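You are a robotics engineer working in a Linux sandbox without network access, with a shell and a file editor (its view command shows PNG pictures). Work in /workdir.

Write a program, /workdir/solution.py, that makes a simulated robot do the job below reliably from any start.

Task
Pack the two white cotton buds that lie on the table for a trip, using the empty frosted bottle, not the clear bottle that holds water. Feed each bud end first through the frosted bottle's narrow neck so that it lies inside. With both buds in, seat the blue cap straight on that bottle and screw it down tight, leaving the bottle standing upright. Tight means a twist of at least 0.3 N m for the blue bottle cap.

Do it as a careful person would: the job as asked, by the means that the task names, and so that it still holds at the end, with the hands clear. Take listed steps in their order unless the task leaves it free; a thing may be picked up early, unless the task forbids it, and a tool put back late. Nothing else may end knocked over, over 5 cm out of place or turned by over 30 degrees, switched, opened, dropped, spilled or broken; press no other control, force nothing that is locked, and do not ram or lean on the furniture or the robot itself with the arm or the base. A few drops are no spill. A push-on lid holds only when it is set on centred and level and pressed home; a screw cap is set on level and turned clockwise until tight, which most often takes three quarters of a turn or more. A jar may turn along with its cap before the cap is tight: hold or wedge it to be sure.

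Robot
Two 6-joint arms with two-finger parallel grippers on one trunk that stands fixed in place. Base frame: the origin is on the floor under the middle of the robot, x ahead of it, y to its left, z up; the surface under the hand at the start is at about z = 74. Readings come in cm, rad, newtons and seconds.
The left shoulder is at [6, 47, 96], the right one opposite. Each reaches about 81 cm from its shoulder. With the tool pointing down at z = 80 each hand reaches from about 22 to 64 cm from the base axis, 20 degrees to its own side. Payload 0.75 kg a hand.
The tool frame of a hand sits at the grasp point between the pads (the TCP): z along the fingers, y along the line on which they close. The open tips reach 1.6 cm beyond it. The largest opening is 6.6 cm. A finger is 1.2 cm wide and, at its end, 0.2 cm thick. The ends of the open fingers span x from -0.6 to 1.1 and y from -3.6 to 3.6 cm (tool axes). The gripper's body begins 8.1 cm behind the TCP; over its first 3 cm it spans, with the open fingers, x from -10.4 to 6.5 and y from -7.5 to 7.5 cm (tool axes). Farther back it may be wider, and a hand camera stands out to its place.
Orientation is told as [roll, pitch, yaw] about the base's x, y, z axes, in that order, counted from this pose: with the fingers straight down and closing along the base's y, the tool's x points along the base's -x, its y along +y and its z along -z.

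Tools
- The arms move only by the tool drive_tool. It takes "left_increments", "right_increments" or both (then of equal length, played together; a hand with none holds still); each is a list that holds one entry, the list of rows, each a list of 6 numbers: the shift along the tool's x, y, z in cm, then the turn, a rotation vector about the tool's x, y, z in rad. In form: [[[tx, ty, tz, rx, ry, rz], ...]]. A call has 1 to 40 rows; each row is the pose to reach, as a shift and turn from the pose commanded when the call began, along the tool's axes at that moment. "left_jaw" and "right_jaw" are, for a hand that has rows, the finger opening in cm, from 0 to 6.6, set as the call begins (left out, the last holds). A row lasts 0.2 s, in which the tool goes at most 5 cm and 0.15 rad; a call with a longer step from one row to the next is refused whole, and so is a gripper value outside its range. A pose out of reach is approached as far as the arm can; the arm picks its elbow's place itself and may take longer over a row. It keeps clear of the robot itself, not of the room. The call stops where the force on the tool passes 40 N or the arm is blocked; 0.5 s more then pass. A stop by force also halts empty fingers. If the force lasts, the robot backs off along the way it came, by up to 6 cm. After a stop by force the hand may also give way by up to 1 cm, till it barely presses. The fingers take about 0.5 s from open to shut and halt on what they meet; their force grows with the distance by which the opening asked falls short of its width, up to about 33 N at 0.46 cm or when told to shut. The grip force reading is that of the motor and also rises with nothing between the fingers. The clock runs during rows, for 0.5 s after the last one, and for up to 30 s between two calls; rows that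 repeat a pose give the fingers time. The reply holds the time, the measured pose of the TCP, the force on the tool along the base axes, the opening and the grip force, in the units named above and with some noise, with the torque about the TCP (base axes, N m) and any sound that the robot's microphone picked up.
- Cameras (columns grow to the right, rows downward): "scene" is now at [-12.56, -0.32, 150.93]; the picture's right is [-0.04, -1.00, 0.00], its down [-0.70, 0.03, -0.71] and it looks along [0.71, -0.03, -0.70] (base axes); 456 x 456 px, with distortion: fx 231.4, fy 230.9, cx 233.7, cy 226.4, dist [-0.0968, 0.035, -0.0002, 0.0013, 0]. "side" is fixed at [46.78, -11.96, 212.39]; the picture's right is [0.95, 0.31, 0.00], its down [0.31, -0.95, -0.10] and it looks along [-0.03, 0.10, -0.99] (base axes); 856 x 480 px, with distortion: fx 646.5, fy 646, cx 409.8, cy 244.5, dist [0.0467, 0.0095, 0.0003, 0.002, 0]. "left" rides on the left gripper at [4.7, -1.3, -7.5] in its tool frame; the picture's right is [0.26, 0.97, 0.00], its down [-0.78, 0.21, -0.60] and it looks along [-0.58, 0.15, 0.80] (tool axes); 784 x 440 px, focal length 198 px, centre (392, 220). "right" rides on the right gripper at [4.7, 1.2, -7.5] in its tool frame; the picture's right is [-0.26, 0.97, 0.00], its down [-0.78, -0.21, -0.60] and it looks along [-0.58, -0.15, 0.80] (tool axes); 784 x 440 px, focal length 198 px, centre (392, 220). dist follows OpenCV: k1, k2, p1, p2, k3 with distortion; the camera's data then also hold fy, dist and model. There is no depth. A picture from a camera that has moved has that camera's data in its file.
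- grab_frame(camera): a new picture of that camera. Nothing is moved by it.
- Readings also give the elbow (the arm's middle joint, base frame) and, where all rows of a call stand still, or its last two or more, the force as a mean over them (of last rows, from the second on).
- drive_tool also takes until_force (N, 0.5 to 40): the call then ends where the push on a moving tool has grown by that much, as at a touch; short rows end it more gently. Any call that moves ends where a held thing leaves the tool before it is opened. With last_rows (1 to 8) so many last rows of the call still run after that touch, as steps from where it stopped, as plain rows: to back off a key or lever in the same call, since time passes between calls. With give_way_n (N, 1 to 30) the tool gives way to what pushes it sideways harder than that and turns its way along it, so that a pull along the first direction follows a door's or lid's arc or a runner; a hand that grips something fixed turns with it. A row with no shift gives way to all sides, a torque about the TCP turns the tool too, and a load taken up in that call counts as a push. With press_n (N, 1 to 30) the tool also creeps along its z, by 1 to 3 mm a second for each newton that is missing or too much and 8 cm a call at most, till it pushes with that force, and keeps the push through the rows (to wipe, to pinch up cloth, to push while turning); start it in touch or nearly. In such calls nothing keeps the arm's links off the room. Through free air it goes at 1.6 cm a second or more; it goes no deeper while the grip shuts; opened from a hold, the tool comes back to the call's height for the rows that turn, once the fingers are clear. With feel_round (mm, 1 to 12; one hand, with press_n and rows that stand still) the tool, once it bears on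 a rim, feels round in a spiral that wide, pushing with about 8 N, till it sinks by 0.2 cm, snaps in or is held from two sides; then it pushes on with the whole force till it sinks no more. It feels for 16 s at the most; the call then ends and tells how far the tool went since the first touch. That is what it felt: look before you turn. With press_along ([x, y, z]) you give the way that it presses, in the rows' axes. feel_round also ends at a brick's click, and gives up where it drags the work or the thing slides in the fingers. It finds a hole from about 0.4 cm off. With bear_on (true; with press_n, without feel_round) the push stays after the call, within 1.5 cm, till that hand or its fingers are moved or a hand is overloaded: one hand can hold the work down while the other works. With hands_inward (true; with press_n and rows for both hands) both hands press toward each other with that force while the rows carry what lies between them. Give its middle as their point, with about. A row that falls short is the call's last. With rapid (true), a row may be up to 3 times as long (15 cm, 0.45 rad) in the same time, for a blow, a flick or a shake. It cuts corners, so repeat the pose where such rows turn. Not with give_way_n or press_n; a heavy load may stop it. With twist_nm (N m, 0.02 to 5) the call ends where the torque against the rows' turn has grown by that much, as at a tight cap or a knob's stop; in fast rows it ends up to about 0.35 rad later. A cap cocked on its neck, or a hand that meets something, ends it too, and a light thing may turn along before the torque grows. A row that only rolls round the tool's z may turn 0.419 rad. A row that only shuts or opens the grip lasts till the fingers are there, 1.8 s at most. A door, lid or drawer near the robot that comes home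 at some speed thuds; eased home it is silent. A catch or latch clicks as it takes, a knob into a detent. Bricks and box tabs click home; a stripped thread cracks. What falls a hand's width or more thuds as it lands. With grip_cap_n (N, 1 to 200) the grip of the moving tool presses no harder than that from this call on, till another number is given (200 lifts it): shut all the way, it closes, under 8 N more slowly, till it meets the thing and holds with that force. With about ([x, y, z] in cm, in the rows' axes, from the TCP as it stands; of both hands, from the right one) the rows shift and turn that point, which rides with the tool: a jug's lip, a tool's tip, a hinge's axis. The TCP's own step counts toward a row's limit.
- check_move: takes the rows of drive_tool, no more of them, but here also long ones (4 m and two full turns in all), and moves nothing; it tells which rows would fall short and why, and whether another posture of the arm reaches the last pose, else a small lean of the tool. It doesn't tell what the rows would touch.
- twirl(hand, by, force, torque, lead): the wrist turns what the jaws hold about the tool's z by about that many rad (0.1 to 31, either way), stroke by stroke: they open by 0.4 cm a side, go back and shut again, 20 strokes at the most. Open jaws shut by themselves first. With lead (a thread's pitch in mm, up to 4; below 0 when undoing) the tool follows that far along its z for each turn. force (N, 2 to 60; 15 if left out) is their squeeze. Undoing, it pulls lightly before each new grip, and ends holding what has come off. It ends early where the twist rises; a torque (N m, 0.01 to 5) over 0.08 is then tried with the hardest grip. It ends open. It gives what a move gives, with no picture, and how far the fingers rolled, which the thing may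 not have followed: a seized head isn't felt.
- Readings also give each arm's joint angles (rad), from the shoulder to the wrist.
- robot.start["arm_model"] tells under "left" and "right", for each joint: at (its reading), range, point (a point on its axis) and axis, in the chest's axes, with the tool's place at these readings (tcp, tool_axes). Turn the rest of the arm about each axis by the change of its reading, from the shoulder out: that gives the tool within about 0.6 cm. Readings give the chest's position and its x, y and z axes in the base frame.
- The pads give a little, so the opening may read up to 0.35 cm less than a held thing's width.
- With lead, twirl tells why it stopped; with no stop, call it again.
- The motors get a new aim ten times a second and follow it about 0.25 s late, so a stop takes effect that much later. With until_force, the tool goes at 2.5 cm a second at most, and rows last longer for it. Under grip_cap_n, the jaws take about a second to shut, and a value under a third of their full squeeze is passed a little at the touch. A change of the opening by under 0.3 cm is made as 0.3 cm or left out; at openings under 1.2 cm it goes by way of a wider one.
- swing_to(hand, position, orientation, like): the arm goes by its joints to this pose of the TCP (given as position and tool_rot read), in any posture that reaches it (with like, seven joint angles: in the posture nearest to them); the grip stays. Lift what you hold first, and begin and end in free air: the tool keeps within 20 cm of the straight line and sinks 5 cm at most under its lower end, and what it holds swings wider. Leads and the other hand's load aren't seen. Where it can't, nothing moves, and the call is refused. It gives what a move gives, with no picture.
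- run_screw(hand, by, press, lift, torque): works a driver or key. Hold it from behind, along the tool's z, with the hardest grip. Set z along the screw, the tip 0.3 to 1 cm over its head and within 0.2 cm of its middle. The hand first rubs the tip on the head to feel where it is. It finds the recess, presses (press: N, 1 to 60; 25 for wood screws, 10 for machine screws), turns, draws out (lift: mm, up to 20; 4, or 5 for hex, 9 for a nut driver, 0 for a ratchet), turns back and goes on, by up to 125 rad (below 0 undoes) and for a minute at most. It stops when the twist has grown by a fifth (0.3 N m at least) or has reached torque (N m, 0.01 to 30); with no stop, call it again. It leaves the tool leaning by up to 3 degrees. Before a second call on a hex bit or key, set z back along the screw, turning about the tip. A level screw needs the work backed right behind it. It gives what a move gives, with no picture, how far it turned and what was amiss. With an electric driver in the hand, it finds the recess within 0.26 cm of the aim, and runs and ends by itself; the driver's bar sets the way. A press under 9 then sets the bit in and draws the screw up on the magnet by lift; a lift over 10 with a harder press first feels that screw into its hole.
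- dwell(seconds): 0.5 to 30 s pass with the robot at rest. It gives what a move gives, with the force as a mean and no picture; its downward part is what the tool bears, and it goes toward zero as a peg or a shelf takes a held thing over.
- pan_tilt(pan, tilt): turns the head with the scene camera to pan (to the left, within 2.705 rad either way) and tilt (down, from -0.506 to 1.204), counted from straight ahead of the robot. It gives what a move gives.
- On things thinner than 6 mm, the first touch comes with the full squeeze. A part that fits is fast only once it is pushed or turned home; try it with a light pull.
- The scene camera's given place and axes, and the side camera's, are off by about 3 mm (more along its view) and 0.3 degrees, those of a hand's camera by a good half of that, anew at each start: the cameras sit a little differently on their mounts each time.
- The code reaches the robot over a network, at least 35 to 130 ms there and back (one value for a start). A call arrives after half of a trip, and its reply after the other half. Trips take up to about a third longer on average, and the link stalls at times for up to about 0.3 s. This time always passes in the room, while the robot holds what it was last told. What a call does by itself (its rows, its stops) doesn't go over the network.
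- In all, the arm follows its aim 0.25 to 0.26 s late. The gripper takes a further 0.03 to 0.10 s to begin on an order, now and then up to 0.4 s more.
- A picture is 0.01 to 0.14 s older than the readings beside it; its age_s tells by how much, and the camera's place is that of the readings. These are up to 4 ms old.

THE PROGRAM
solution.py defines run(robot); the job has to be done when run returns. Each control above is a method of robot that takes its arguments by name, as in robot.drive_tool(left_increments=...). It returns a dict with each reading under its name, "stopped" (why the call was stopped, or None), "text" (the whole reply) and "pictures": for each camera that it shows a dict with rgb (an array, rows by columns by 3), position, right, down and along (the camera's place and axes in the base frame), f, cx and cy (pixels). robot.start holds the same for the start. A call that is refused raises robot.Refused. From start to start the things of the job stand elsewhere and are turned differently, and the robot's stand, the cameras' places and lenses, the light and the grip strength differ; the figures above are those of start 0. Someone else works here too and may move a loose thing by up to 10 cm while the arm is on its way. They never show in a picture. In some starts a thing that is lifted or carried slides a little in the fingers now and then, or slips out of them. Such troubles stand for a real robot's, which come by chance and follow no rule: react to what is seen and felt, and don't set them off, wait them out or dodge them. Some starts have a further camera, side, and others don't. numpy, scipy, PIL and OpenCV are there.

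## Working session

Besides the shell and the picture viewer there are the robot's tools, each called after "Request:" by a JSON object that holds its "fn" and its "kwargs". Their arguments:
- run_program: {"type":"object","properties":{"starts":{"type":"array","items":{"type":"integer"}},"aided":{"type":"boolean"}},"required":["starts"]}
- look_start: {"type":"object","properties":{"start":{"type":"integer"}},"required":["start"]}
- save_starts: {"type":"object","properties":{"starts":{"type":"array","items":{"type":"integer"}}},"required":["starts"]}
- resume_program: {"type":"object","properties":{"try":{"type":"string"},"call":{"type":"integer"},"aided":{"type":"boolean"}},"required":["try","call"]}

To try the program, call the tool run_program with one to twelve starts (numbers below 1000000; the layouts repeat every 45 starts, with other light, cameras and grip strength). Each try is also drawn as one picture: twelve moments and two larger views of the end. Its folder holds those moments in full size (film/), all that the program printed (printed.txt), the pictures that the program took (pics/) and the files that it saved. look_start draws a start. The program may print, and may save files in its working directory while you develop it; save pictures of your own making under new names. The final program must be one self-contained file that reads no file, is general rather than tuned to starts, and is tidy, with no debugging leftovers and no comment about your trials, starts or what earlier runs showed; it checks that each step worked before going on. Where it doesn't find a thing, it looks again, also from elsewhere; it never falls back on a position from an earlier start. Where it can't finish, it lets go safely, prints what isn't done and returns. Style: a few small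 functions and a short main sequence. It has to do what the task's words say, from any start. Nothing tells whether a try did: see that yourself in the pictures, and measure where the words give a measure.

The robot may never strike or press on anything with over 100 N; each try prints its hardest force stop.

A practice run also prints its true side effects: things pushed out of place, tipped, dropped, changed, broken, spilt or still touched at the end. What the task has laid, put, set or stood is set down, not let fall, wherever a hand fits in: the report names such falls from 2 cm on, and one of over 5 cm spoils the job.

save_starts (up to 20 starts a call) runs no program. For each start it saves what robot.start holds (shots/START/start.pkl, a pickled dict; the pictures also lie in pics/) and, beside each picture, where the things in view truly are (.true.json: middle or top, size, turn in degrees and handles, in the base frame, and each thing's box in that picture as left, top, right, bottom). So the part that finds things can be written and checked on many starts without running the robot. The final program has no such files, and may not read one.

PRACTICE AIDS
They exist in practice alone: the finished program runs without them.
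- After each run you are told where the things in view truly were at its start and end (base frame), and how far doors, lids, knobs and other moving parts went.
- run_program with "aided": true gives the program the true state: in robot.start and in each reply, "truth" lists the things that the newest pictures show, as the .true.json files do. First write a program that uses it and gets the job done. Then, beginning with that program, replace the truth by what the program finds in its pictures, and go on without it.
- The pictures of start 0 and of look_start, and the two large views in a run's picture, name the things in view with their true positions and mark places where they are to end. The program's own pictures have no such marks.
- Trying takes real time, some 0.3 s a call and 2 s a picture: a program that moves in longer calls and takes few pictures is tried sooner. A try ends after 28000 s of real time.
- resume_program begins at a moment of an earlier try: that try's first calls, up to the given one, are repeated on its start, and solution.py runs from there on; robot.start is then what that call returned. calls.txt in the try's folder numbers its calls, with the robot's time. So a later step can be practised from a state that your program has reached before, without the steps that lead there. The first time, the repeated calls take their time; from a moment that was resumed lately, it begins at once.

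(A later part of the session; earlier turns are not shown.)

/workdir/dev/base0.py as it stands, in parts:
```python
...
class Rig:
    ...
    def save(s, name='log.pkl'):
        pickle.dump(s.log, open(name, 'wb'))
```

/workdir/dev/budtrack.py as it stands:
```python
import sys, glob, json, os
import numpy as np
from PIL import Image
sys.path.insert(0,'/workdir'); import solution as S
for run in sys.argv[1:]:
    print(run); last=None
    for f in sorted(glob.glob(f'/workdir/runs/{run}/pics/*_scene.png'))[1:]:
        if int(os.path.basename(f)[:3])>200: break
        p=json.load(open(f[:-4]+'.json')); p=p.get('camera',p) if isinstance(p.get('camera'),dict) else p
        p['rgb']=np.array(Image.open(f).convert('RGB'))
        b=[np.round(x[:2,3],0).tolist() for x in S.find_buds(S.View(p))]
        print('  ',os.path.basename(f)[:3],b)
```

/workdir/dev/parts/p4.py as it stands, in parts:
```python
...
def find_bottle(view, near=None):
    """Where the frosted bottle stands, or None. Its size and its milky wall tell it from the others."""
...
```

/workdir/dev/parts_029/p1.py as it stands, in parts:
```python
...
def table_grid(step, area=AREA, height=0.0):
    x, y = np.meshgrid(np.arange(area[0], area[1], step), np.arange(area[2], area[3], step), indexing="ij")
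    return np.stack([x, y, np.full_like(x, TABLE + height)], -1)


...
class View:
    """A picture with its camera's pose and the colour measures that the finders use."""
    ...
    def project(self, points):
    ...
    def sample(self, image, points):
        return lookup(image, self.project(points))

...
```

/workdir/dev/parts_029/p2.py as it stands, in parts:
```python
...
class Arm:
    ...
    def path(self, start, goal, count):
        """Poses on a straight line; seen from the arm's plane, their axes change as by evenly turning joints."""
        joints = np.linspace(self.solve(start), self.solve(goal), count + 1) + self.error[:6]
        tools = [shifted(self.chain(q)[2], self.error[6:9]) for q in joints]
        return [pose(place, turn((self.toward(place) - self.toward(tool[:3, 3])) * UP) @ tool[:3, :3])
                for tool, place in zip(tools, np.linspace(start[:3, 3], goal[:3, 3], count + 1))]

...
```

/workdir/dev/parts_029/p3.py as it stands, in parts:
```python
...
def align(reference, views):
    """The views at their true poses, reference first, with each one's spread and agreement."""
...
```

```bash
cd /workdir && sed -n 1060,1391p solution.py
```

```text
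                                             0.2 * np.arange(-5, 6)):
        tool = aim(bud[:3, 3] - 1.8 * way, bearing(way) + skew, lean, np.pi) @ pose(-PINCH)
        cost = 6 * lean + 30 * lack(0.6, lean) + 6 * abs(skew)
        if tool[0, 2] > -0.2:       # else the hand would hang low over the things behind the bud
            grasps += [(cost + 0.02 * arm.distance(bud[:3, 3]), arm, tool) for arm in cell.arms]
    return reachable(grasps)


def next_bud(cell, view, near=None, radius=13):
    return cell.untried(find_buds(cell.without_bottle(view), near, radius))


def touch_table(arm, tool):
    """Lower the fingertips until the table holds them back, and rest them on it."""
    for _ in range(5):
        goal = shifted(tool, (min(arm.pose[2, 3] - tool[2, 3], 0.6) - 0.35) * UP)
        arm.line(goal, 0.3)
        if arm.pose[2, 3] - goal[2, 3] > 0.18:
            break
    arm.relax()


def pinch(arm, tool, bud, jaws):
    """Come down astride the bud and set these openings in turn, with the fingertips on the table."""
    arm.line(shifted(tool, 1.5 * UP), 1.0, 2.2 + 4 * abs(tool[:3, 1] @ bud[:3, 0]))
    arm.settle(shifted(tool, 1.5 * UP), 0.12)
    for jaw in jaws:
        touch_table(arm, tool)
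        arm.grip(jaw, 8, grip_cap_n=PINCH_FORCE)


def pick_bud(cell, bud):
    """Pinch a bud off the table; gives the arm, and the bud's free end and direction in its tool frame."""
    def nearest(view, near):
        buds = find_buds(cell.without_bottle(view), near, least=0.15)
        return min(buds, key=lambda found: length(found[:3, 3] - near), default=None)

    arm, tool, bud = hover(cell, bud, bud_grasps, nearest)
    if abs(tool[:3, 1] @ bud[:3, 0]) > 0.48:        # too much askew to hold well: only turn the bud at first
        pinch(arm, tool, bud, (0.6, 2.2))
        arm, tool, bud = hover(cell, bud, bud_grasps, nearest)
    pinch(arm, tool, bud, (0.9, 0))
    if not 0.15 < arm.opening < 0.7:
        raise Trouble("the fingers did not shut on the bud")
    cell.holding[arm] = shifted(arm.pose, 0.1 * UP)
    along = np.cross(tool[2, :3], [0, 1, 0])
    along /= length(along)
    arm.line(arm.above(tool, 5), 0.7)
    view = arm.look()
    tip, _ = find_held_bud(view, view.white, view.tool, along, 2, 0.1)
    return arm, PINCH + along * ((tip - PINCH) @ along), along


def over_neck(cell, arm, tip, along, height):
    """The pose that holds the bud upright with its free end so high over the middle of the neck."""
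    pitch = LEVEL - max(np.arctan2(along[2], along[0]), -0.1)
    return arm.facing(cell.bottle + (RIM + height) * UP, pitch) @ pose(-tip)


def aim_bud(cell, arm, tip, along):
    """Bring the bud's end over the neck, guided by the other hand's camera; gives the bud's direction."""
    watcher, before = cell.other(arm), None
    for _ in range(4):
        feed = [over_neck(cell, arm, tip, along, height) for height in (3.0, 0.0, -3.5)]
        if before is None or cell.between(watcher, watcher.pose, feed) < 2:
            watcher.park()
            arm.travel(shifted(feed[0], -6 * heading(arm.toward(cell.bottle))))
            before = watch_bottle(cell, watcher, feed)
        arm.go(over_neck(cell, arm, tip, along, 2.5), 1.0, 0.15)
        view, free = watcher.look(), length(tip - PINCH)
        see_bottle(cell, view, 1.0)
        end, along = find_held_bud(view, thin_changes(view, before), arm.pose, along, 1, 0.7)
        tip = end + along * lack(length(end - PINCH), free)
        miss, way = carry(arm.pose, tip) - cell.bottle, arm.pose[:3, :3] @ along
        if length(miss[:2]) < 0.45 and way[2] < -0.97:
            return way
    raise Trouble("the bud could not be brought over the neck")


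def feed_bud(cell, bud):
    """Pick the bud up, lower it end first into the neck and let it slide in."""
    make_room(cell, bud, bud_grasps(cell, bud))
    cell.tried.append(bud[:3, 3])
    arm, tip, along = pick_bud(cell, bud)
    cell.tried.pop()
    way = aim_bud(cell, arm, tip, along)
    try:
        arm.line(shifted(arm.pose, (carry(arm.pose, PINCH)[2] - TABLE - RIM - 1.8) * way), 0.6)
    except Trouble:
        if arm.opening > 0.15:      # else the bud has slid down by itself; check_table looks for one beside
            raise
    see_bottle(cell, cell.other(arm).look(), 0.6)
    arm.grip(2.0)
    del cell.holding[arm]
    cell.other(arm).park()
    arm.park()


def pack_bud(cell):
    locate_bottle(cell)
    feed_bud(cell, cell.search(lambda view: next_bud(cell, view), "a cotton bud"))


def check_table(cell):
    """Make sure from two sides that no bud lies round the bottle, and pack one that does."""
    locate_bottle(cell)
    views = [cell.overview(), watch_bottle(cell, cell.right)]
    cell.park()
    strays = [bud for bud in (next_bud(cell, view, cell.bottle, 22) for view in views) if bud is not None]
    if strays:
        feed_bud(cell, strays[0])
        check_table(cell)


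# ---------------------------------------------------------------- the cap

SEAT_SPIN = -2.1                        # the hand's spin as the cap is set on: far back, for a long first stroke


def cap_grasps(cell, cap):
    """The right hand's grasps from straight above and, as a second choice, leaning ones to fetch the cap with."""
    place, right = cap[:3, 3], cell.right
    upright = [(0, right, right.facing(place + CAP_GRIP * UP, 0, spin)) for spin in np.arange(-7, 8) * 0.39]
    leaning = [(6 + 10 * lean, arm, arm.facing(place + 1.1 * UP, lean) @ pose([-0.2, 0, -1.0]))
               for arm in cell.arms for lean in (0.15, 0.3, 0.5, 0.7)]
    return reachable(upright + leaning)


def pick_cap(cell, cap):
    arm, tool, cap = hover(cell, cap, cap_grasps, find_cap)
    arm.go(tool @ pose([0, 0, -2.5]), 1.0, 0.12)
    again = find_cap(arm.look(), cap[:3, 3])
    if again is None or gap(cap, again)[0] > 0.7:
        raise Trouble("the cap has been moved")
    arm.go(tool, 0.5, 0.08)
    opening = arm.grip(0, 9, grip_cap_n=200)
    if abs(opening - 3.4) > 0.4:
        raise Trouble("the fingers did not shut on the cap")
    cell.holding[arm] = tool
    arm.line(arm.above(tool, 6), 0.8)
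    return arm


def bring_nearer(cell, arm, cap, view):
    """Set the held cap down at a free place where the right hand gets straight over it."""
    places, room, _ = free_places(cell, [view], cap, [])
    cost = (0.05 * length(places - cap) + 10 * lack(room, 4) + lack(length(places - cell.bottle), 18)
            + 3 * lack(54, cell.right.distance(places)) + 3 * lack(arm.distance(cap), arm.distance(places)))
    for place in places[np.argsort(cost)[:2000:10]]:
        tool = pose(place, turn((arm.toward(place) - arm.toward(cap)) * UP)) @ pose(-cap) @ cell.holding[arm]
        if best_grasp(cell, reachable([(0, arm, tool)])):
            cell.holding[arm] = tool
            break
    set_down(cell, arm)


def set_down(cell, arm):
    """Set what a hand holds on the table and let go of it."""
    tool = cell.holding[arm]
    if tool[2, 2] > -0.6:
        arm.line(shifted(tool, (arm.pose[2, 3] - tool[2, 3]) * UP), 1.2)
    else:
        arm.travel(shifted(tool, 2 * UP))
    arm.line(tool, 0.4)
    arm.relax()
    release(cell, arm, min(arm.opening + 2, OPEN))


def take_cap(cell):
    """Get the cap into the right hand, level; one that lies badly for that is brought nearer first."""
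    for _ in range(3):
        cap = cell.search(lambda view: cell.untried([find_cap(view)]), "the blue cap")
        make_room(cell, cap, cap_grasps(cell, cap))
        cell.tried.append(cap[:3, 3])
        view = cell.overview()
        arm = pick_cap(cell, cap)
        cell.tried.pop()
        if cell.holding[arm][2, 2] < -0.999:
            return
        bring_nearer(cell, arm, cap[:3, 3], view)
    raise Trouble("the cap could not be brought into reach")


def over_bottle(cell, height, cap=(0, 0, CAP_GRIP)):
    """The right hand's pose with the lower edge of the cap at this height, on the bottle's axis."""
    return cell.right.facing(cell.bottle + height * UP, 0, SEAT_SPIN) @ pose(np.negative(cap))


def hold_bottle(cell):
    """Hold the bottle down on the table with the left hand, while the right one waits near by."""
    left, right = cell.arms
    right.rise()
    right.line(right.above(shifted(over_bottle(cell, RIM), -15 * heading(right.toward(cell.bottle)))))
    watch_bottle(cell, left)
    grip_bottle(cell, left, 0.12)
    left.line(shifted(left.pose, -0.4 * UP), 0.2)


def feel_cap(cell):
    """Rest the cap on the rim, well off centre, and lift it; gives how far it hangs beyond the TCP."""
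    arm = cell.right
    arm.line(over_bottle(cell, RIM + 1.4) @ pose([0, 1.0, 0]), 1.0)
    arm.nudge(rows=14, press_n=3)
    depth = arm.height - RIM
    arm.back_off(6.5)
    if not -0.6 < depth - CAP_GRIP < 1.1:
        raise Trouble("the cap does not hang in the fingers as it should")
    return depth


def lower_cap(arm, rim):
    """Lower the cap onto the neck, circling gently while it rests on the rim; tells whether it went on."""
    seat = shifted(rim, -0.5 * UP)
    arm.line(seat, 0.15)
    for radius in (0.15, 0.3, 0.45, 0.6):
        if arm.pose[2, 3] < seat[2, 3] + 0.22:
            break
        arm.follow([shifted(seat, radius * heading(angle)) for angle in np.linspace(0, 2 * np.pi, 14)] + [seat])
    arm.nudge(roll=-0.6, rows=15, press_n=5)
    return arm.pose[2, 3] < rim[2, 3] - 0.5


def seat_cap(cell):
    """Centre the cap over the neck by the hand's camera and set it on."""
    arm, cell.capped = cell.right, True
    for _ in range(3):
        arm.line(over_bottle(cell, RIM + 4) @ pose([-4.7, -1.2, 0]), 2.0)
        view = arm.look()
        cell.bottle = find_bottle_below(view, cell.bottle)
        cap = find_held_cap(view, feel_cap(cell))
        arm.line(over_bottle(cell, RIM + 1.5, cap), 1.0)
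        for _ in range(2):
            arm.go(over_bottle(cell, RIM + 0.6, cap), 0.3, 0.06)
            cell.bottle = find_neck(arm.look(), cell.bottle, cap)
        if lower_cap(arm, over_bottle(cell, RIM, cap)):
            del cell.holding[arm]
            return
        arm.back_off(6.5)
    raise Trouble("the cap did not go onto the neck")


def stroke(arm):
    """Turn the cap clockwise as far as the wrist goes, by small steps once it resists; tells whether it is tight."""
    while arm.joints[5] < 2.4:
        room, twists = 2.5 - arm.joints[5], []
        if not arm.nudge(roll=room, rows=int(np.clip(room / 0.13, 2, 40)), press_n=4, twist_nm=0.3)["stopped"]:
            break
        while arm.joints[5] < 2.85 and len(twists) < 40 and (len(twists) < 6 or max(twists[-4:]) > 0.2):
            arm.nudge(roll=0.03, rows=2)
            twists.append(arm.reading("wrist_torque")[2])
            if twists[-1] > TIGHT + 0.18 or sum(twist > TIGHT for twist in twists) >= 6:
                return True
        if len(twists) == 40:
            break
    return False


def screw_cap(arm):
    """Screw the cap down, stroke by stroke, and let go of it."""
    for _ in range(4):
        arm.nudge(jaw=0, grip_cap_n=200)
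        if abs(arm.opening - 3.4) > 0.4:
            raise Trouble("the fingers did not shut on the cap")
        tight = stroke(arm)
        arm.nudge(roll=-0.03 * tight, rows=2)
        arm.nudge(jaw=5.6)
        if tight:
            arm.nudge(ahead=-4, jaw=OPEN)
            return
        arm.nudge(roll=-3.0, rows=12)
    raise Trouble("the cap did not come up tight")


def close_bottle(cell):
    """Seat the cap, unless it is on already, and screw it tight while the left hand holds the bottle."""
    left, right = cell.arms
    locate_bottle(cell)
    sitting = find_cap_on(watch_bottle(cell, right), cell.bottle) if cell.capped else None
    if sitting is None:
        take_cap(cell)
        hold_bottle(cell)
        seat_cap(cell)
    else:
        hold_bottle(cell)
        right.travel(over_bottle(cell, RIM + 2), OPEN)
        right.go(over_bottle(cell, sitting[0] + 0.15), 0.5, 0.12)
    screw_cap(right)
    right.park()
    release(cell, left)
    sitting = find_cap_on(watch_bottle(cell, right), cell.bottle)
    right.park()
    if sitting is None or not sitting[1] or sitting[0] > RIM - 0.8:
        raise Trouble("the cap does not sit straight and fully down")


# ---------------------------------------------------------------- the job

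STEPS = [(calibrate, "calibrating the arms"), (pack_bud, "packing the first bud"),
         (pack_bud, "packing the second bud"), (check_table, "checking that no bud is left out"),
         (close_bottle, "screwing the cap on")]


def let_go(cell):
    """Set down what the hands hold, open them and take them clear."""
    for arm in (cell.right, cell.left):
        if arm not in cell.holding or arm.opening < 0.15:
            release(cell, arm)
        elif cell.holding[arm][2, 2] < -0.6:
            arm.rise()
    for arm in list(cell.holding):
        set_down(cell, arm)


def attempt(cell, step, tries):
    """Do a step, starting it afresh with empty hands when it goes wrong; tells whether it worked."""
    for _ in range(tries):
        try:
            step(cell)
            return True
        except (Trouble, ArithmeticError, LookupError, ValueError, cv2.error) as trouble:
            print(trouble)
            if step is not let_go and not attempt(cell, let_go, 4):
                break
    return False


def run(robot):
    cell = Cell(robot)
    undone = [name for _, name in itertools.dropwhile(lambda step: attempt(cell, step[0], 10), STEPS)]
    if cell.home is not None and not attempt(cell, return_bottle, 4):
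        undone.append("putting the bottle back")
    print("Not done: " + ", ".join(undone) if undone else "Both buds are in the bottle and the cap is tight.")
```

```bash
cd /workdir && python dev/budtrack.py 030_start501 030_start504 030_start505 030_start506 030_start509 030_start510 031_start514 031_start516 031_start517 031_start519 031_start520 2>&1 | awk '{ $1=$1; print }' | uniq -f1 | cut -c1-120
```

```text
030_start501
004 [[40.0, 10.0], [30.0, 18.0]]
130 [[30.0, 18.0]]
155 [[35.0, 11.0]]
030_start504
004 [[50.0, 37.0], [47.0, 26.0]]
104 [[53.0, 29.0], [47.0, 26.0]]
105 [[54.0, 29.0], [47.0, 26.0]]
147 [[47.0, 26.0]]
187 []
030_start505
005 [[34.0, 13.0], [34.0, 22.0]]
105 [[33.0, 7.0], [34.0, 22.0]]
147 [[34.0, 22.0]]
192 []
030_start506
004 [[44.0, 20.0], [48.0, 35.0]]
050 [[43.0, 19.0], [48.0, 35.0]]
103 [[44.0, 26.0], [48.0, 35.0]]
104 [[44.0, 25.0], [48.0, 35.0]]
149 [[48.0, 35.0]]
191 []
030_start509
005 [[33.0, 20.0], [33.0, 13.0]]
131 [[33.0, 13.0]]
157 [[27.0, 11.0]]
030_start510
004 [[44.0, 19.0], [48.0, 25.0]]
103 [[38.0, 23.0], [48.0, 25.0]]
147 [[48.0, 25.0]]
193 []
031_start514
004 [[37.0, 34.0], [31.0, 24.0]]
102 [[30.0, 34.0], [31.0, 24.0]]
144 [[31.0, 24.0]]
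194 []
031_start516
004 [[47.0, 29.0], [53.0, 16.0]]
050 [[47.0, 29.0], [54.0, 16.0]]
051 [[47.0, 29.0], [53.0, 16.0]]
104 [[46.0, 20.0], [53.0, 16.0]]
153 [[54.0, 16.0]]
194 []
031_start517
005 [[48.0, 13.0], [45.0, 20.0]]
126 [[45.0, 20.0]]
148 [[36.0, 25.0]]
187 []
031_start519
004 [[29.0, -15.0], [45.0, 8.0]]
125 [[45.0, 8.0]]
168 []
031_start520
004 [[52.0, 22.0], [62.0, 10.0]]
131 [[62.0, 10.0]]
152 [[59.0, 17.0]]
196 []
```

```bash
cd /workdir && sed -n 1,330p solution.py
```

```text
"""Pack two cotton buds into the frosted bottle and screw its blue cap down tight.

The arms' readings are off by several degrees, so each arm first calibrates itself by
matching its camera's pictures of the table to the head camera's. All poses below are
4x4 matrices in that common frame. Lengths are in cm, angles in rad.
"""
import copy
import itertools

import cv2
import numpy as np
from scipy import ndimage
from scipy.optimize import least_squares
from scipy.spatial.transform import Rotation

TABLE = 74.0
AREA = (20, 76, -44, 48)                # the part of the table that is searched: x, x, y, y
WOOD = np.float32([140, 55, 28])        # the table's colour in a warm light
STAND = (17.5, 83.3)                    # the front and the top of the robot's own stand: x, z
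UP = np.array([0.0, 0.0, 1.0])
DOWN = np.diag([-1.0, 1.0, -1.0])       # the tool's axes with the fingers straight down
TRAVEL = 29.0                           # the TCP's height over the table on long moves
TIP = 1.6                               # how far the fingertips reach beyond the TCP
PINCH = np.array([0.2, 0.0, 1.37])      # where the fingertips hold a bud's shaft, in the tool's frame
OPEN = 6.6
LEVEL = np.pi / 2                       # the pitch of a level hand
TIGHT = 0.44                            # the twist to be read, in N m: 0.3 and a margin for the wrist's friction

# Round things, as (height, radius) along their outline.
BOTTLE = [(0, 2.7), (0.5, 3.0), (10.8, 3.0), (12.2, 2.65), (14.4, 1.58), (14.55, 1.78),
          (14.85, 1.78), (14.9, 1.52), (16.3, 1.52)]
RING = [(14.55, 1.78), (14.85, 1.78)]
CAP = [(0, 1.8), (1.6, 1.8)]
RIM = BOTTLE[-1][0]
BODY_GRIP = 9.7                         # the height at which the bottle is held
CAP_GRIP = 0.35 + TIP                   # the height of the TCP over the lower edge of a cap that it holds
BUD_LENGTH, BUD_AXIS = 7.4, 0.23
PINCH_FORCE = 6                         # in N; a hard pinch shoots a bud out of the fingertips


class Trouble(Exception):
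    """A step could not be done."""


# ---------------------------------------------------------------- poses and pictures

def turn(vector):
    return Rotation.from_rotvec(vector).as_matrix()


def turn_of(matrix):
    return Rotation.from_matrix(matrix[:3, :3]).as_rotvec()


def pose(position=(0, 0, 0), axes=np.eye(3)):
    result = np.eye(4)
    result[:3, :3], result[:3, 3] = axes, position
    return result


def aim(position, yaw, pitch=0.0, spin=0.0):
    """A tool pose: fingers down, then raised by pitch toward yaw, then spun about themselves."""
    return pose(position, turn(yaw * UP) @ turn([0, -pitch, 0]) @ DOWN @ turn(spin * UP))


def shifted(frame, by):
    return pose(by) @ frame


def carry(frame, points):
    return np.asarray(points, float) @ frame[:3, :3].T + frame[:3, 3]


def gap(start, end):
    """The distance and the angle between two poses."""
    return length(end[:3, 3] - start[:3, 3]), length(turn_of(end @ np.linalg.inv(start)))


def length(vector):
    return np.linalg.norm(vector, axis=-1)


def heading(angle):
    return np.stack([np.cos(angle), np.sin(angle), 0 * angle], -1)


def lack(value, wanted):
    return np.maximum(0, wanted - value)


def bearing(vector):
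    return np.arctan2(vector[..., 1], vector[..., 0])


def blur(image, sigma):
    return cv2.GaussianBlur(image, (0, 0), sigma)


def table_grid(step, area=AREA, height=0.0):
    x, y = np.meshgrid(np.arange(area[0], area[1], step), np.arange(area[2], area[3], step), indexing="ij")
    return np.stack([x, y, np.full_like(x, TABLE + height)], -1)


def wooden(colours):
    red, green, blue = np.moveaxis(blur(colours, 0.8), -1, 0)
    return (red > 1.45 * green) & (red > 1.6 * blue) & (red > 45)


class View:
    """A picture with its camera's pose and the colour measures that the finders use."""

    def __init__(self, picture):
        axes = np.array([picture["right"], picture["down"], picture["along"]], float).T
        self.pose = pose(picture["position"], Rotation.from_matrix(axes).as_matrix())
        self.focal = np.array([picture["f"], picture.get("fy", picture["f"])], float)
        self.centre = np.array([picture["cx"], picture["cy"]], float)
        self.lens = np.array(picture.get("dist", np.zeros(5)), float)
        self.rgb = np.asarray(picture["rgb"])[..., :3]
        colours = self.rgb.astype(np.float32)
        wood = wooden(colours)
        typical = np.median(colours[wood], 0) + 1 if wood.any() else WOOD
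        colours *= np.maximum(1, WOOD / WOOD[0] * typical[0] / typical)     # takes out a red cast
        (red, green, blue), level = np.moveaxis(colours, -1, 0), typical[0]
        self.wood = wooden(colours).astype(np.float32)
        self.grain = np.log(green + 0.3 * red + 10)
        self.white = (0.35 * green + 0.65 * blue - 0.28 * red) / level
        self.pale = (green + blue + 6) / (2 * red + 20)
        cool = np.minimum(colours[..., 1:], 255).mean(-1)      # overexposed white must not turn blue
        self.blue = (cool - red) / (cool + 30)
        self.tint = (0.5 * (green + blue) - red) / level
        self.open = np.ones_like(red)

    @property
    def eye(self):
        return self.pose[:3, 3]

    def moved(self, change):
        """The same picture with the camera shifted and turned about itself."""
        other = copy.copy(self)
        other.pose = pose(self.eye + change[:3], turn(change[3:]) @ self.pose[:3, :3])
        return other

    def project(self, points):
        local = (np.asarray(points, float) - self.eye) @ self.pose[:3, :3]
        x, y = np.moveaxis(local[..., :2] / np.maximum(local[..., 2:], 1e-2), -1, 0)
        if self.lens.any():
            k1, k2, p1, p2, k3 = self.lens
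            r2 = np.minimum(x * x + y * y, 4)
            k = 1 + r2 * (k1 + r2 * (k2 + r2 * k3))
            x, y = (x * k + 2 * p1 * x * y + p2 * (r2 + 2 * x * x),
                    y * k + 2 * p2 * x * y + p1 * (r2 + 2 * y * y))
        return np.clip(np.stack([x, y], -1) * self.focal + self.centre - 0.5, -3e3, 3e3)

    def sample(self, image, points):
        return lookup(image, self.project(points))

    def pixel_size(self, point):
        return length(point - self.eye) / self.focal[0]

    def hide(self, points):
        """Mark what the hull of these points covers as not to be looked at."""
        cv2.fillConvexPoly(self.open, cv2.convexHull(np.round(self.project(points)).astype(np.int32)), 0)

    def hide_balls(self, middles, radii):
        corners = np.array([p for p in itertools.product((-1, 0, 1), repeat=3) if any(p)])
        for middle, radius in zip(middles, radii):
            if (middle - self.eye) @ self.pose[:3, 2] > radius + 1:
                self.hide(middle + radius * corners / length(corners)[:, None])


def lookup(image, pixels):
    """The image's values at any array of pixel places; zero outside it."""
    flat = pixels.reshape(-1, 2).astype(np.float32)
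    rows = np.resize(flat, (-(-len(flat) // 1024), 1024, 2))
    return cv2.remap(image, rows, None, cv2.INTER_LINEAR).ravel()[:len(flat)].reshape(pixels.shape[:-1])


# ---------------------------------------------------------------- the arms

UPPER_ARM, FOREARM, HAND = np.array([5.955, 0, 30.0]), 30.0, 19.98
WRIST_TO_TOOL = np.array([[0.0, 0, 1], [0, 1, 0], [-1, 0, 0]])
JOINT_LOW = np.array([-2.9, -1.7, 0.8, -2.9, -1.75, -2.93])
JOINT_HIGH = np.array([2.9, 1.18, 2.95, 2.9, 2.1, 2.93])
# A finger as slices: (z, least x, most x, thickness).
FINGER = [(1.7, -0.45, 0.9, 0.35), (-4.3, -1.7, 2.3, 1.4), (-5.7, -1.9, 3.0, 1.8), (-7.0, -1.9, 2.6, 2.2)]
# The hand as balls in the tool frame: (x, y, z, radius).
HAND_BALLS = np.array([(0.4, -2.8, -4.5, 2.7), (0.4, 2.8, -4.5, 2.7), (4.8, 0, -8.3, 2.6), (0, -5.2, -10, 2.9),
                       (0, 5.2, -10, 2.9), (0, 0, -10, 3.2), (-4.5, 0, -12, 3), (-7.8, 0, -11.5, 3.4),
                       (0, 0, -15, 3.8), (0, 0, -20, 3.8)])


def finger_points(opening, side):
    return np.array([[x, side * (opening / 2 + y), z] for z, low, high, thick in FINGER
                     for x in (low, high) for y in (-0.05, thick)])


class Link:
    """The robot with its latest readings and its two arms."""

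    def __init__(self, robot):
        self.robot, self.readings = robot, robot.start
        self.arms = Arm(self, "left"), Arm(self, "right")

    def call(self, name, **arguments):
        try:
            self.readings = getattr(self.robot, name)(**arguments)
        except self.robot.Refused as refusal:
            raise Trouble(f"{name} was refused: {refusal}") from None
        if self.readings["stopped"]:
            for arm in self.arms:
                arm.resync()
        return self.readings

    def picture(self, camera):
        return View(self.robot.grab_frame(camera=camera)["pictures"][camera])


class Arm:
    """One arm: its kinematics, its calibration, and moves that allow for sag and friction."""

    def __init__(self, link, name):
        self.link, self.name = link, name
        self.side = 1 if name == "right" else -1
        start = link.robot.start
        self.shoulder = np.add(start["arm_model"][name]["point"][1], start["chest position"])
        self.error = np.zeros(15)       # joint offsets, base shift, camera shift, camera turn
        self.aimed = self.joints        # the joint angles of the commanded pose
        self.adrift = True              # whether these are only estimated

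    def reading(self, key):
        return self.link.readings[f"{self.name}_{key}"]

    @property
    def opening(self):
        return self.reading("gripper_width")

    @property
    def joints(self):
        return np.delete(self.reading("joint angles"), 2)

    def chain(self, q):
        """The elbow, the wrist and the tool's pose of the ideal arm."""
        upper = turn(self.side * q[0] * UP) @ turn([0, q[1], 0])
        fore = upper @ turn([0, q[2] - np.pi / 2, 0])
        hand = fore @ turn([self.side * q[3], 0, 0]) @ turn([0, q[4], 0]) @ turn([self.side * q[5], 0, 0])
        elbow = self.shoulder + upper @ UPPER_ARM
        wrist = elbow + FOREARM * fore[:, 0]
        return elbow, wrist, pose(wrist + HAND * hand[:, 0], hand @ WRIST_TO_TOOL)

    def correction(self, q, error):
        """What turns a pose as it is read into the true one."""
        return pose(error[6:9]) @ self.chain(q + error[:6])[2] @ np.linalg.inv(self.chain(q)[2])

    def camera_pose(self, read, q, error):
        return self.correction(q, error) @ read @ pose(error[9:12], turn(error[12:]))

    @property
    def pose(self):
        axes = Rotation.from_euler("xyz", self.reading("tool_rot")).as_matrix() @ DOWN
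        return self.correction(self.joints, self.error) @ pose(self.reading("position"), axes)

    @property
    def height(self):
        return self.pose[2, 3] - TABLE

    def solve(self, goal):
        """The joint readings that put the tool truly at the goal; a straight wrist is kept from rolling."""
        wrist = goal[:3, 3] - HAND * goal[:3, 2] - self.shoulder - self.error[6:9]
        reach, upper = length(wrist), length(UPPER_ARM)
        lift = np.arctan2(wrist[2], length(wrist[:2]))
        at_shoulder, at_wrist = (np.arccos(np.clip((reach ** 2 + a * a - b * b) / (2 * reach * a), -1, 1))
                                 for a, b in ((upper, FOREARM), (FOREARM, upper)))
        lean, dip = np.arctan2(UPPER_ARM[2], UPPER_ARM[0]) - lift - at_shoulder, at_wrist - lift
        hand = (turn(bearing(wrist) * UP) @ turn([0, dip, 0])).T @ goal[:3, :3] @ WRIST_TO_TOOL.T
        _, across, up = hand[:, 0]
        roll = np.arctan2(-across * up, max(up * up, 0.04 - across * across))
        rest = turn([-roll, 0, 0]) @ hand
        q = [self.side * bearing(wrist), lean, dip - lean + np.pi / 2, self.side * roll,
             np.arctan2(-rest[2, 0], rest[0, 0]), self.side * np.arctan2(-rest[1, 2], rest[1, 1])]
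        return q - self.error[:6]

    def reaches(self, goal):
        """Whether the arm gets to the pose, with the hand clear of the robot's stand."""
        q, off_stand = self.solve(goal), length((carry(goal, HAND_BALLS[:, :3])[:, ::2] - STAND).clip(0))
        return bool(np.all(q > JOINT_LOW) and np.all(q < JOINT_HIGH) and np.all(off_stand > HAND_BALLS[:, 3] + 0.8))

    def toward(self, point):
        return bearing(point - self.shoulder - self.error[6:9])

    def distance(self, point):
        return length((point - self.shoulder - self.error[6:9])[..., :2])

    def facing(self, point, pitch=0.0, spin=0.0):
        """A tool pose at the point that lies in the arm's own plane."""
        return aim(point, self.toward(point), pitch, spin)

    def balls(self, tool):
        """The arm and its hand as balls, with the tool at this pose."""
        elbow, wrist, _ = self.chain(self.solve(tool) + self.error[:6])
        limbs = np.r_[np.linspace(self.shoulder, elbow, 9), np.linspace(elbow, wrist, 11)] + self.error[6:9]
        return np.r_[carry(tool, HAND_BALLS[:, :3]), limbs], np.r_[HAND_BALLS[:, 3], [3.2] * len(limbs)]

    def slack(self, q):
        """How far each joint sags from its command, and how far friction holds it back."""
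        elbow, wrist, tool = self.chain(q)
        e, w, t = (np.array([elbow, wrist, tool[:3, 3]]) - self.shoulder) @ heading(self.side * q[0]) / 100
        sag = [0, -7 * e - 35 * w - 11 * t, -22 * (w - e) - 1.5 * (t - e), 0, -10 * (t - w), 0]
        return np.array(sag) / 1000, np.array([2.5, 8 + 21 * t, 6.5, 2.5, 4, 3.5]) / 1000

    def drive(self, rows, jaw=None, **options):
        """Command a list of joint angles, one to a row."""
        back = np.linalg.inv(self.chain(self.aimed)[2])
        steps = [back @ self.chain(q)[2] for q in rows]
        options[f"{self.name}_increments"] = [[[*step[:3, 3].tolist(), *turn_of(step).tolist()] for step in steps]]
        if jaw is not None:
            options[f"{self.name}_jaw"] = float(jaw)
        reply = self.link.call("drive_tool", **options)
        if reply["stopped"] or "out of reach" in reply["text"]:
            self.resync()
            raise Trouble(f"the {self.name} arm fell short: {(reply['stopped'] or 'out of reach').split(';')[0]}")
        self.aimed = rows[-1]

    def resync(self):
        """Estimate the commanded pose after the robot has changed it by itself."""
        self.aimed, self.adrift = self.joints + self.slack(self.joints)[0], True

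    def grip(self, jaw, rows=5, **options):
        self.drive([self.aimed] * rows, jaw, **options)
        return self.opening
```

```bash
cd /workdir && grep -n "def align" -A48 solution.py | head -80; grep -n "def look" -A22 solution.py; cat runs/031_start518/pics/267_right.json | head -c 900
```

```text
511:def align(reference, views):
512-    """The views at their true poses, reference first, with each one's spread and agreement."""
513-    changes = np.array([np.zeros(6)] + [rough_match(v, reference) for v in views])
514-    spread = np.array([[0.003, 0.003, 0.3, 0.005, 0.005, 1e-4]] + [[3, 3, 3, 0.2, 0.2, 0.2]] * len(views))
515-    prior, views = np.diag(spread.ravel() ** -2), [reference] + views
516-    for level in [(0.4, 0.6, 2.5)] * 7 + [(0.4, 0.4, 1.6)] * 7 + [(0.25, 0.25, 1.0)] * 8:
517-        normal, right, agreement = grain_equations([v.moved(c) for v, c in zip(views, changes)], *level)
518-        changes += np.linalg.solve(normal + prior, right - prior @ changes.ravel()).reshape(-1, 6)
519-    spread = np.sqrt(np.diag(np.linalg.inv(normal + prior))).reshape(-1, 6)
520-    return [v.moved(c) for v, c in zip(views, changes)], spread, np.array(agreement)
521-
522-
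523-def fit_errors(arm, views, spread):
524-    """Set the arm's errors so that they explain the cameras' true poses; gives the misfit in cm."""
525-    usual = np.r_[np.radians([1, 0.5, 0.4, 3, 3, 3.5]), 1, 1, 0.6, [0.18] * 3, [0.004] * 3]
526-    spread = np.hypot(spread, [0.03] * 3 + [0.001] * 3)
527-
528-    def misfit(error):
529-        poses = [arm.camera_pose(v.read, v.joints, error) for v in views]
530-        return np.array([[*(p[:3, 3] - v.eye), *turn_of(p @ np.linalg.inv(v.pose))] for p, v in zip(poses, views)])
531-
532-    for loss in ("linear", "soft_l1"):
533-        arm.error = least_squares(lambda e: np.r_[(misfit(e) / spread).ravel(), e / usual], arm.error,
534-                                  x_scale=usual, loss=loss, f_scale=2.5).x
535-    return np.median(length(misfit(arm.error)[:, :3]))
536-
537-
538-# ---------------------------------------------------------------- finding things
539-
540-def outline(shape, eye):
541-    """The points of an upright round thing that lie on its outline from eye, and their normals."""
542-    knots, radii = np.array(shape, float).T
543-    heights = np.union1d(knots, np.arange(knots[0], knots[-1], 0.4))
544-    radii = np.interp(heights, knots, radii)
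545-    normals = np.tile(heading(np.linspace(0, 2 * np.pi, 90, endpoint=False)), (len(heights), 1, 1))
546-    points = normals * radii[:, None, None] + heights[:, None, None] * UP
547-    rays = points - eye
548-    passing = eye[:2] + rays[..., None, :2] * ((heights - eye[2]) / (rays[..., 2:] - 1e-9))[..., None]
549-    depth = (radii - length(passing)).max(-1)
550-    on_it = (depth < 0.004) | ((depth < 0.05) & (depth <= np.roll(depth, 1, 1)) & (depth <= np.roll(depth, -1, 1)))
551-    return points[on_it], normals[on_it]
552-
553-
554-def outline_scores(view, image, shape, places, full):
555-    """How well the image shows the shape's outline, for each place where it may stand."""
556-    rays = view.eye - places
557-    rings, scores = np.round(np.log(length(rays[:, :2]) + 8) / 0.05), np.zeros(len(places))
558-    for ring in np.unique(rings):
559-        chosen = rings == ring
171:def lookup(image, pixels):
172-    """The image's values at any array of pixel places; zero outside it."""
173-    flat = pixels.reshape(-1, 2).astype(np.float32)
174-    rows = np.resize(flat, (-(-len(flat) // 1024), 1024, 2))
175-    return cv2.remap(image, rows, None, cv2.INTER_LINEAR).ravel()[:len(flat)].reshape(pixels.shape[:-1])
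176-
177-
178-# ---------------------------------------------------------------- the arms
179-
180-UPPER_ARM, FOREARM, HAND = np.array([5.955, 0, 30.0]), 30.0, 19.98
181-WRIST_TO_TOOL = np.array([[0.0, 0, 1], [0, 1, 0], [-1, 0, 0]])
182-JOINT_LOW = np.array([-2.9, -1.7, 0.8, -2.9, -1.75, -2.93])
183-JOINT_HIGH = np.array([2.9, 1.18, 2.95, 2.9, 2.1, 2.93])
184-# A finger as slices: (z, least x, most x, thickness).
185-FINGER = [(1.7, -0.45, 0.9, 0.35), (-4.3, -1.7, 2.3, 1.4), (-5.7, -1.9, 3.0, 1.8), (-7.0, -1.9, 2.6, 2.2)]
186-# The hand as balls in the tool frame: (x, y, z, radius).
187-HAND_BALLS = np.array([(0.4, -2.8, -4.5, 2.7), (0.4, 2.8, -4.5, 2.7), (4.8, 0, -8.3, 2.6), (0, -5.2, -10, 2.9),
188-                       (0, 5.2, -10, 2.9), (0, 0, -10, 3.2), (-4.5, 0, -12, 3), (-7.8, 0, -11.5, 3.4),
189-                       (0, 0, -15, 3.8), (0, 0, -20, 3.8)])
190-
191-
192-def finger_points(opening, side):
193-    return np.array([[x, side * (opening / 2 + y), z] for z, low, high, thick in FINGER
--
430:    def look(self):
431-        """A picture from the hand's camera, with its true pose and the fingers masked."""
432-        self.link.call("dwell", seconds=0.5)
433-        view = self.link.picture(self.name)
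434-        view.read, view.joints, view.tool = view.pose, self.joints, self.pose
435-        view.pose = self.camera_pose(view.read, view.joints, self.error)
436-        for side in (1, -1):
437-            points = carry(view.tool, finger_points(self.opening, side))
438-            for i in range(0, len(points) - 4, 4):
439-                view.hide(points[i:i + 8])
440-        return view
441-
442-    def polar(self, azimuth, radius, height, pitch=0.0, spin=0.0, skew=0.0):
443-        """A pose given from the arm's own shoulder; the same numbers suit both arms."""
444-        place = self.shoulder + radius * heading(self.side * azimuth)
445-        return aim([*place[:2], TABLE + height], self.side * (azimuth + skew), pitch, self.side * spin)
446-
447-    def park(self):
448-        """Go to the arm's own side, out of the other's way and of the head's view."""
449-        rest = self.polar(0.0, 28, 38)
450-        if gap(self.pose, rest)[0] > 4:
451-            self.rise()
452-            if self.pose[2, 2] > -0.7:
{"position": [33.94, -22.05, 105.55], "right": [-0.4066, 0.9088, 0.0932], "down": [0.6156, 0.1972, 0.763], "along": [0.675, 0.3676, -0.6397], "f": 198.5, "cx": 392.0, "cy": 220.0, "age_s": 0.044}
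```

```bash
cd /workdir && cat > /tmp/f518.py <<'E'
import sys, json, numpy as np, cv2
from PIL import Image
sys.path.insert(0,'/workdir'); import solution as S
def load(f):
    p=json.load(open(f+'.json')); p['rgb']=np.array(Image.open(f+'.png').convert('RGB')); return S.View(p)
d='runs/031_start518/pics/'
ov,h=load(d+'264_scene'),load(d+'267_right')
vs,sp,ag=S.align(ov,[h]); print(ag, vs[1].eye-h.eye)
b=S.find_bottle(vs[0]); print('bottle',b, S.find_bottle(vs[1],b))
area=(18,80,-40,32); g=S.table_grid(0.1,area)
out=[]
for v in vs:
    px=v.project(g).astype(np.float32)
    im=cv2.remap(np.ascontiguousarray(v.rgb),px,None,cv2.INTER_LINEAR)
    w=v.sample(v.wood,g)>0.5
    im2=im.copy(); im2[~w]=(0.5*im2[~w]+[0,100,0]).astype(np.uint8)
    for p,c in(((50.8,-10.2),(255,255,0)),((46.4,-12.9),(0,255,255))):
        cv2.circle(im2,(int((p[1]+40)*10),int((p[0]-18)*10)),30,c,1)
    out.append(im2[::-1,::-1])
Image.fromarray(np.hstack(out)).save('/tmp/f.png')
E
python /tmp/f518.py
```

```text
[0.5727452 0.5727452] [ 0.35878971  0.10934839 -0.56861988]
bottle [ 47.02341548 -13.16745738  74.        ] [ 47.20844311 -13.02841108  74.        ]
```

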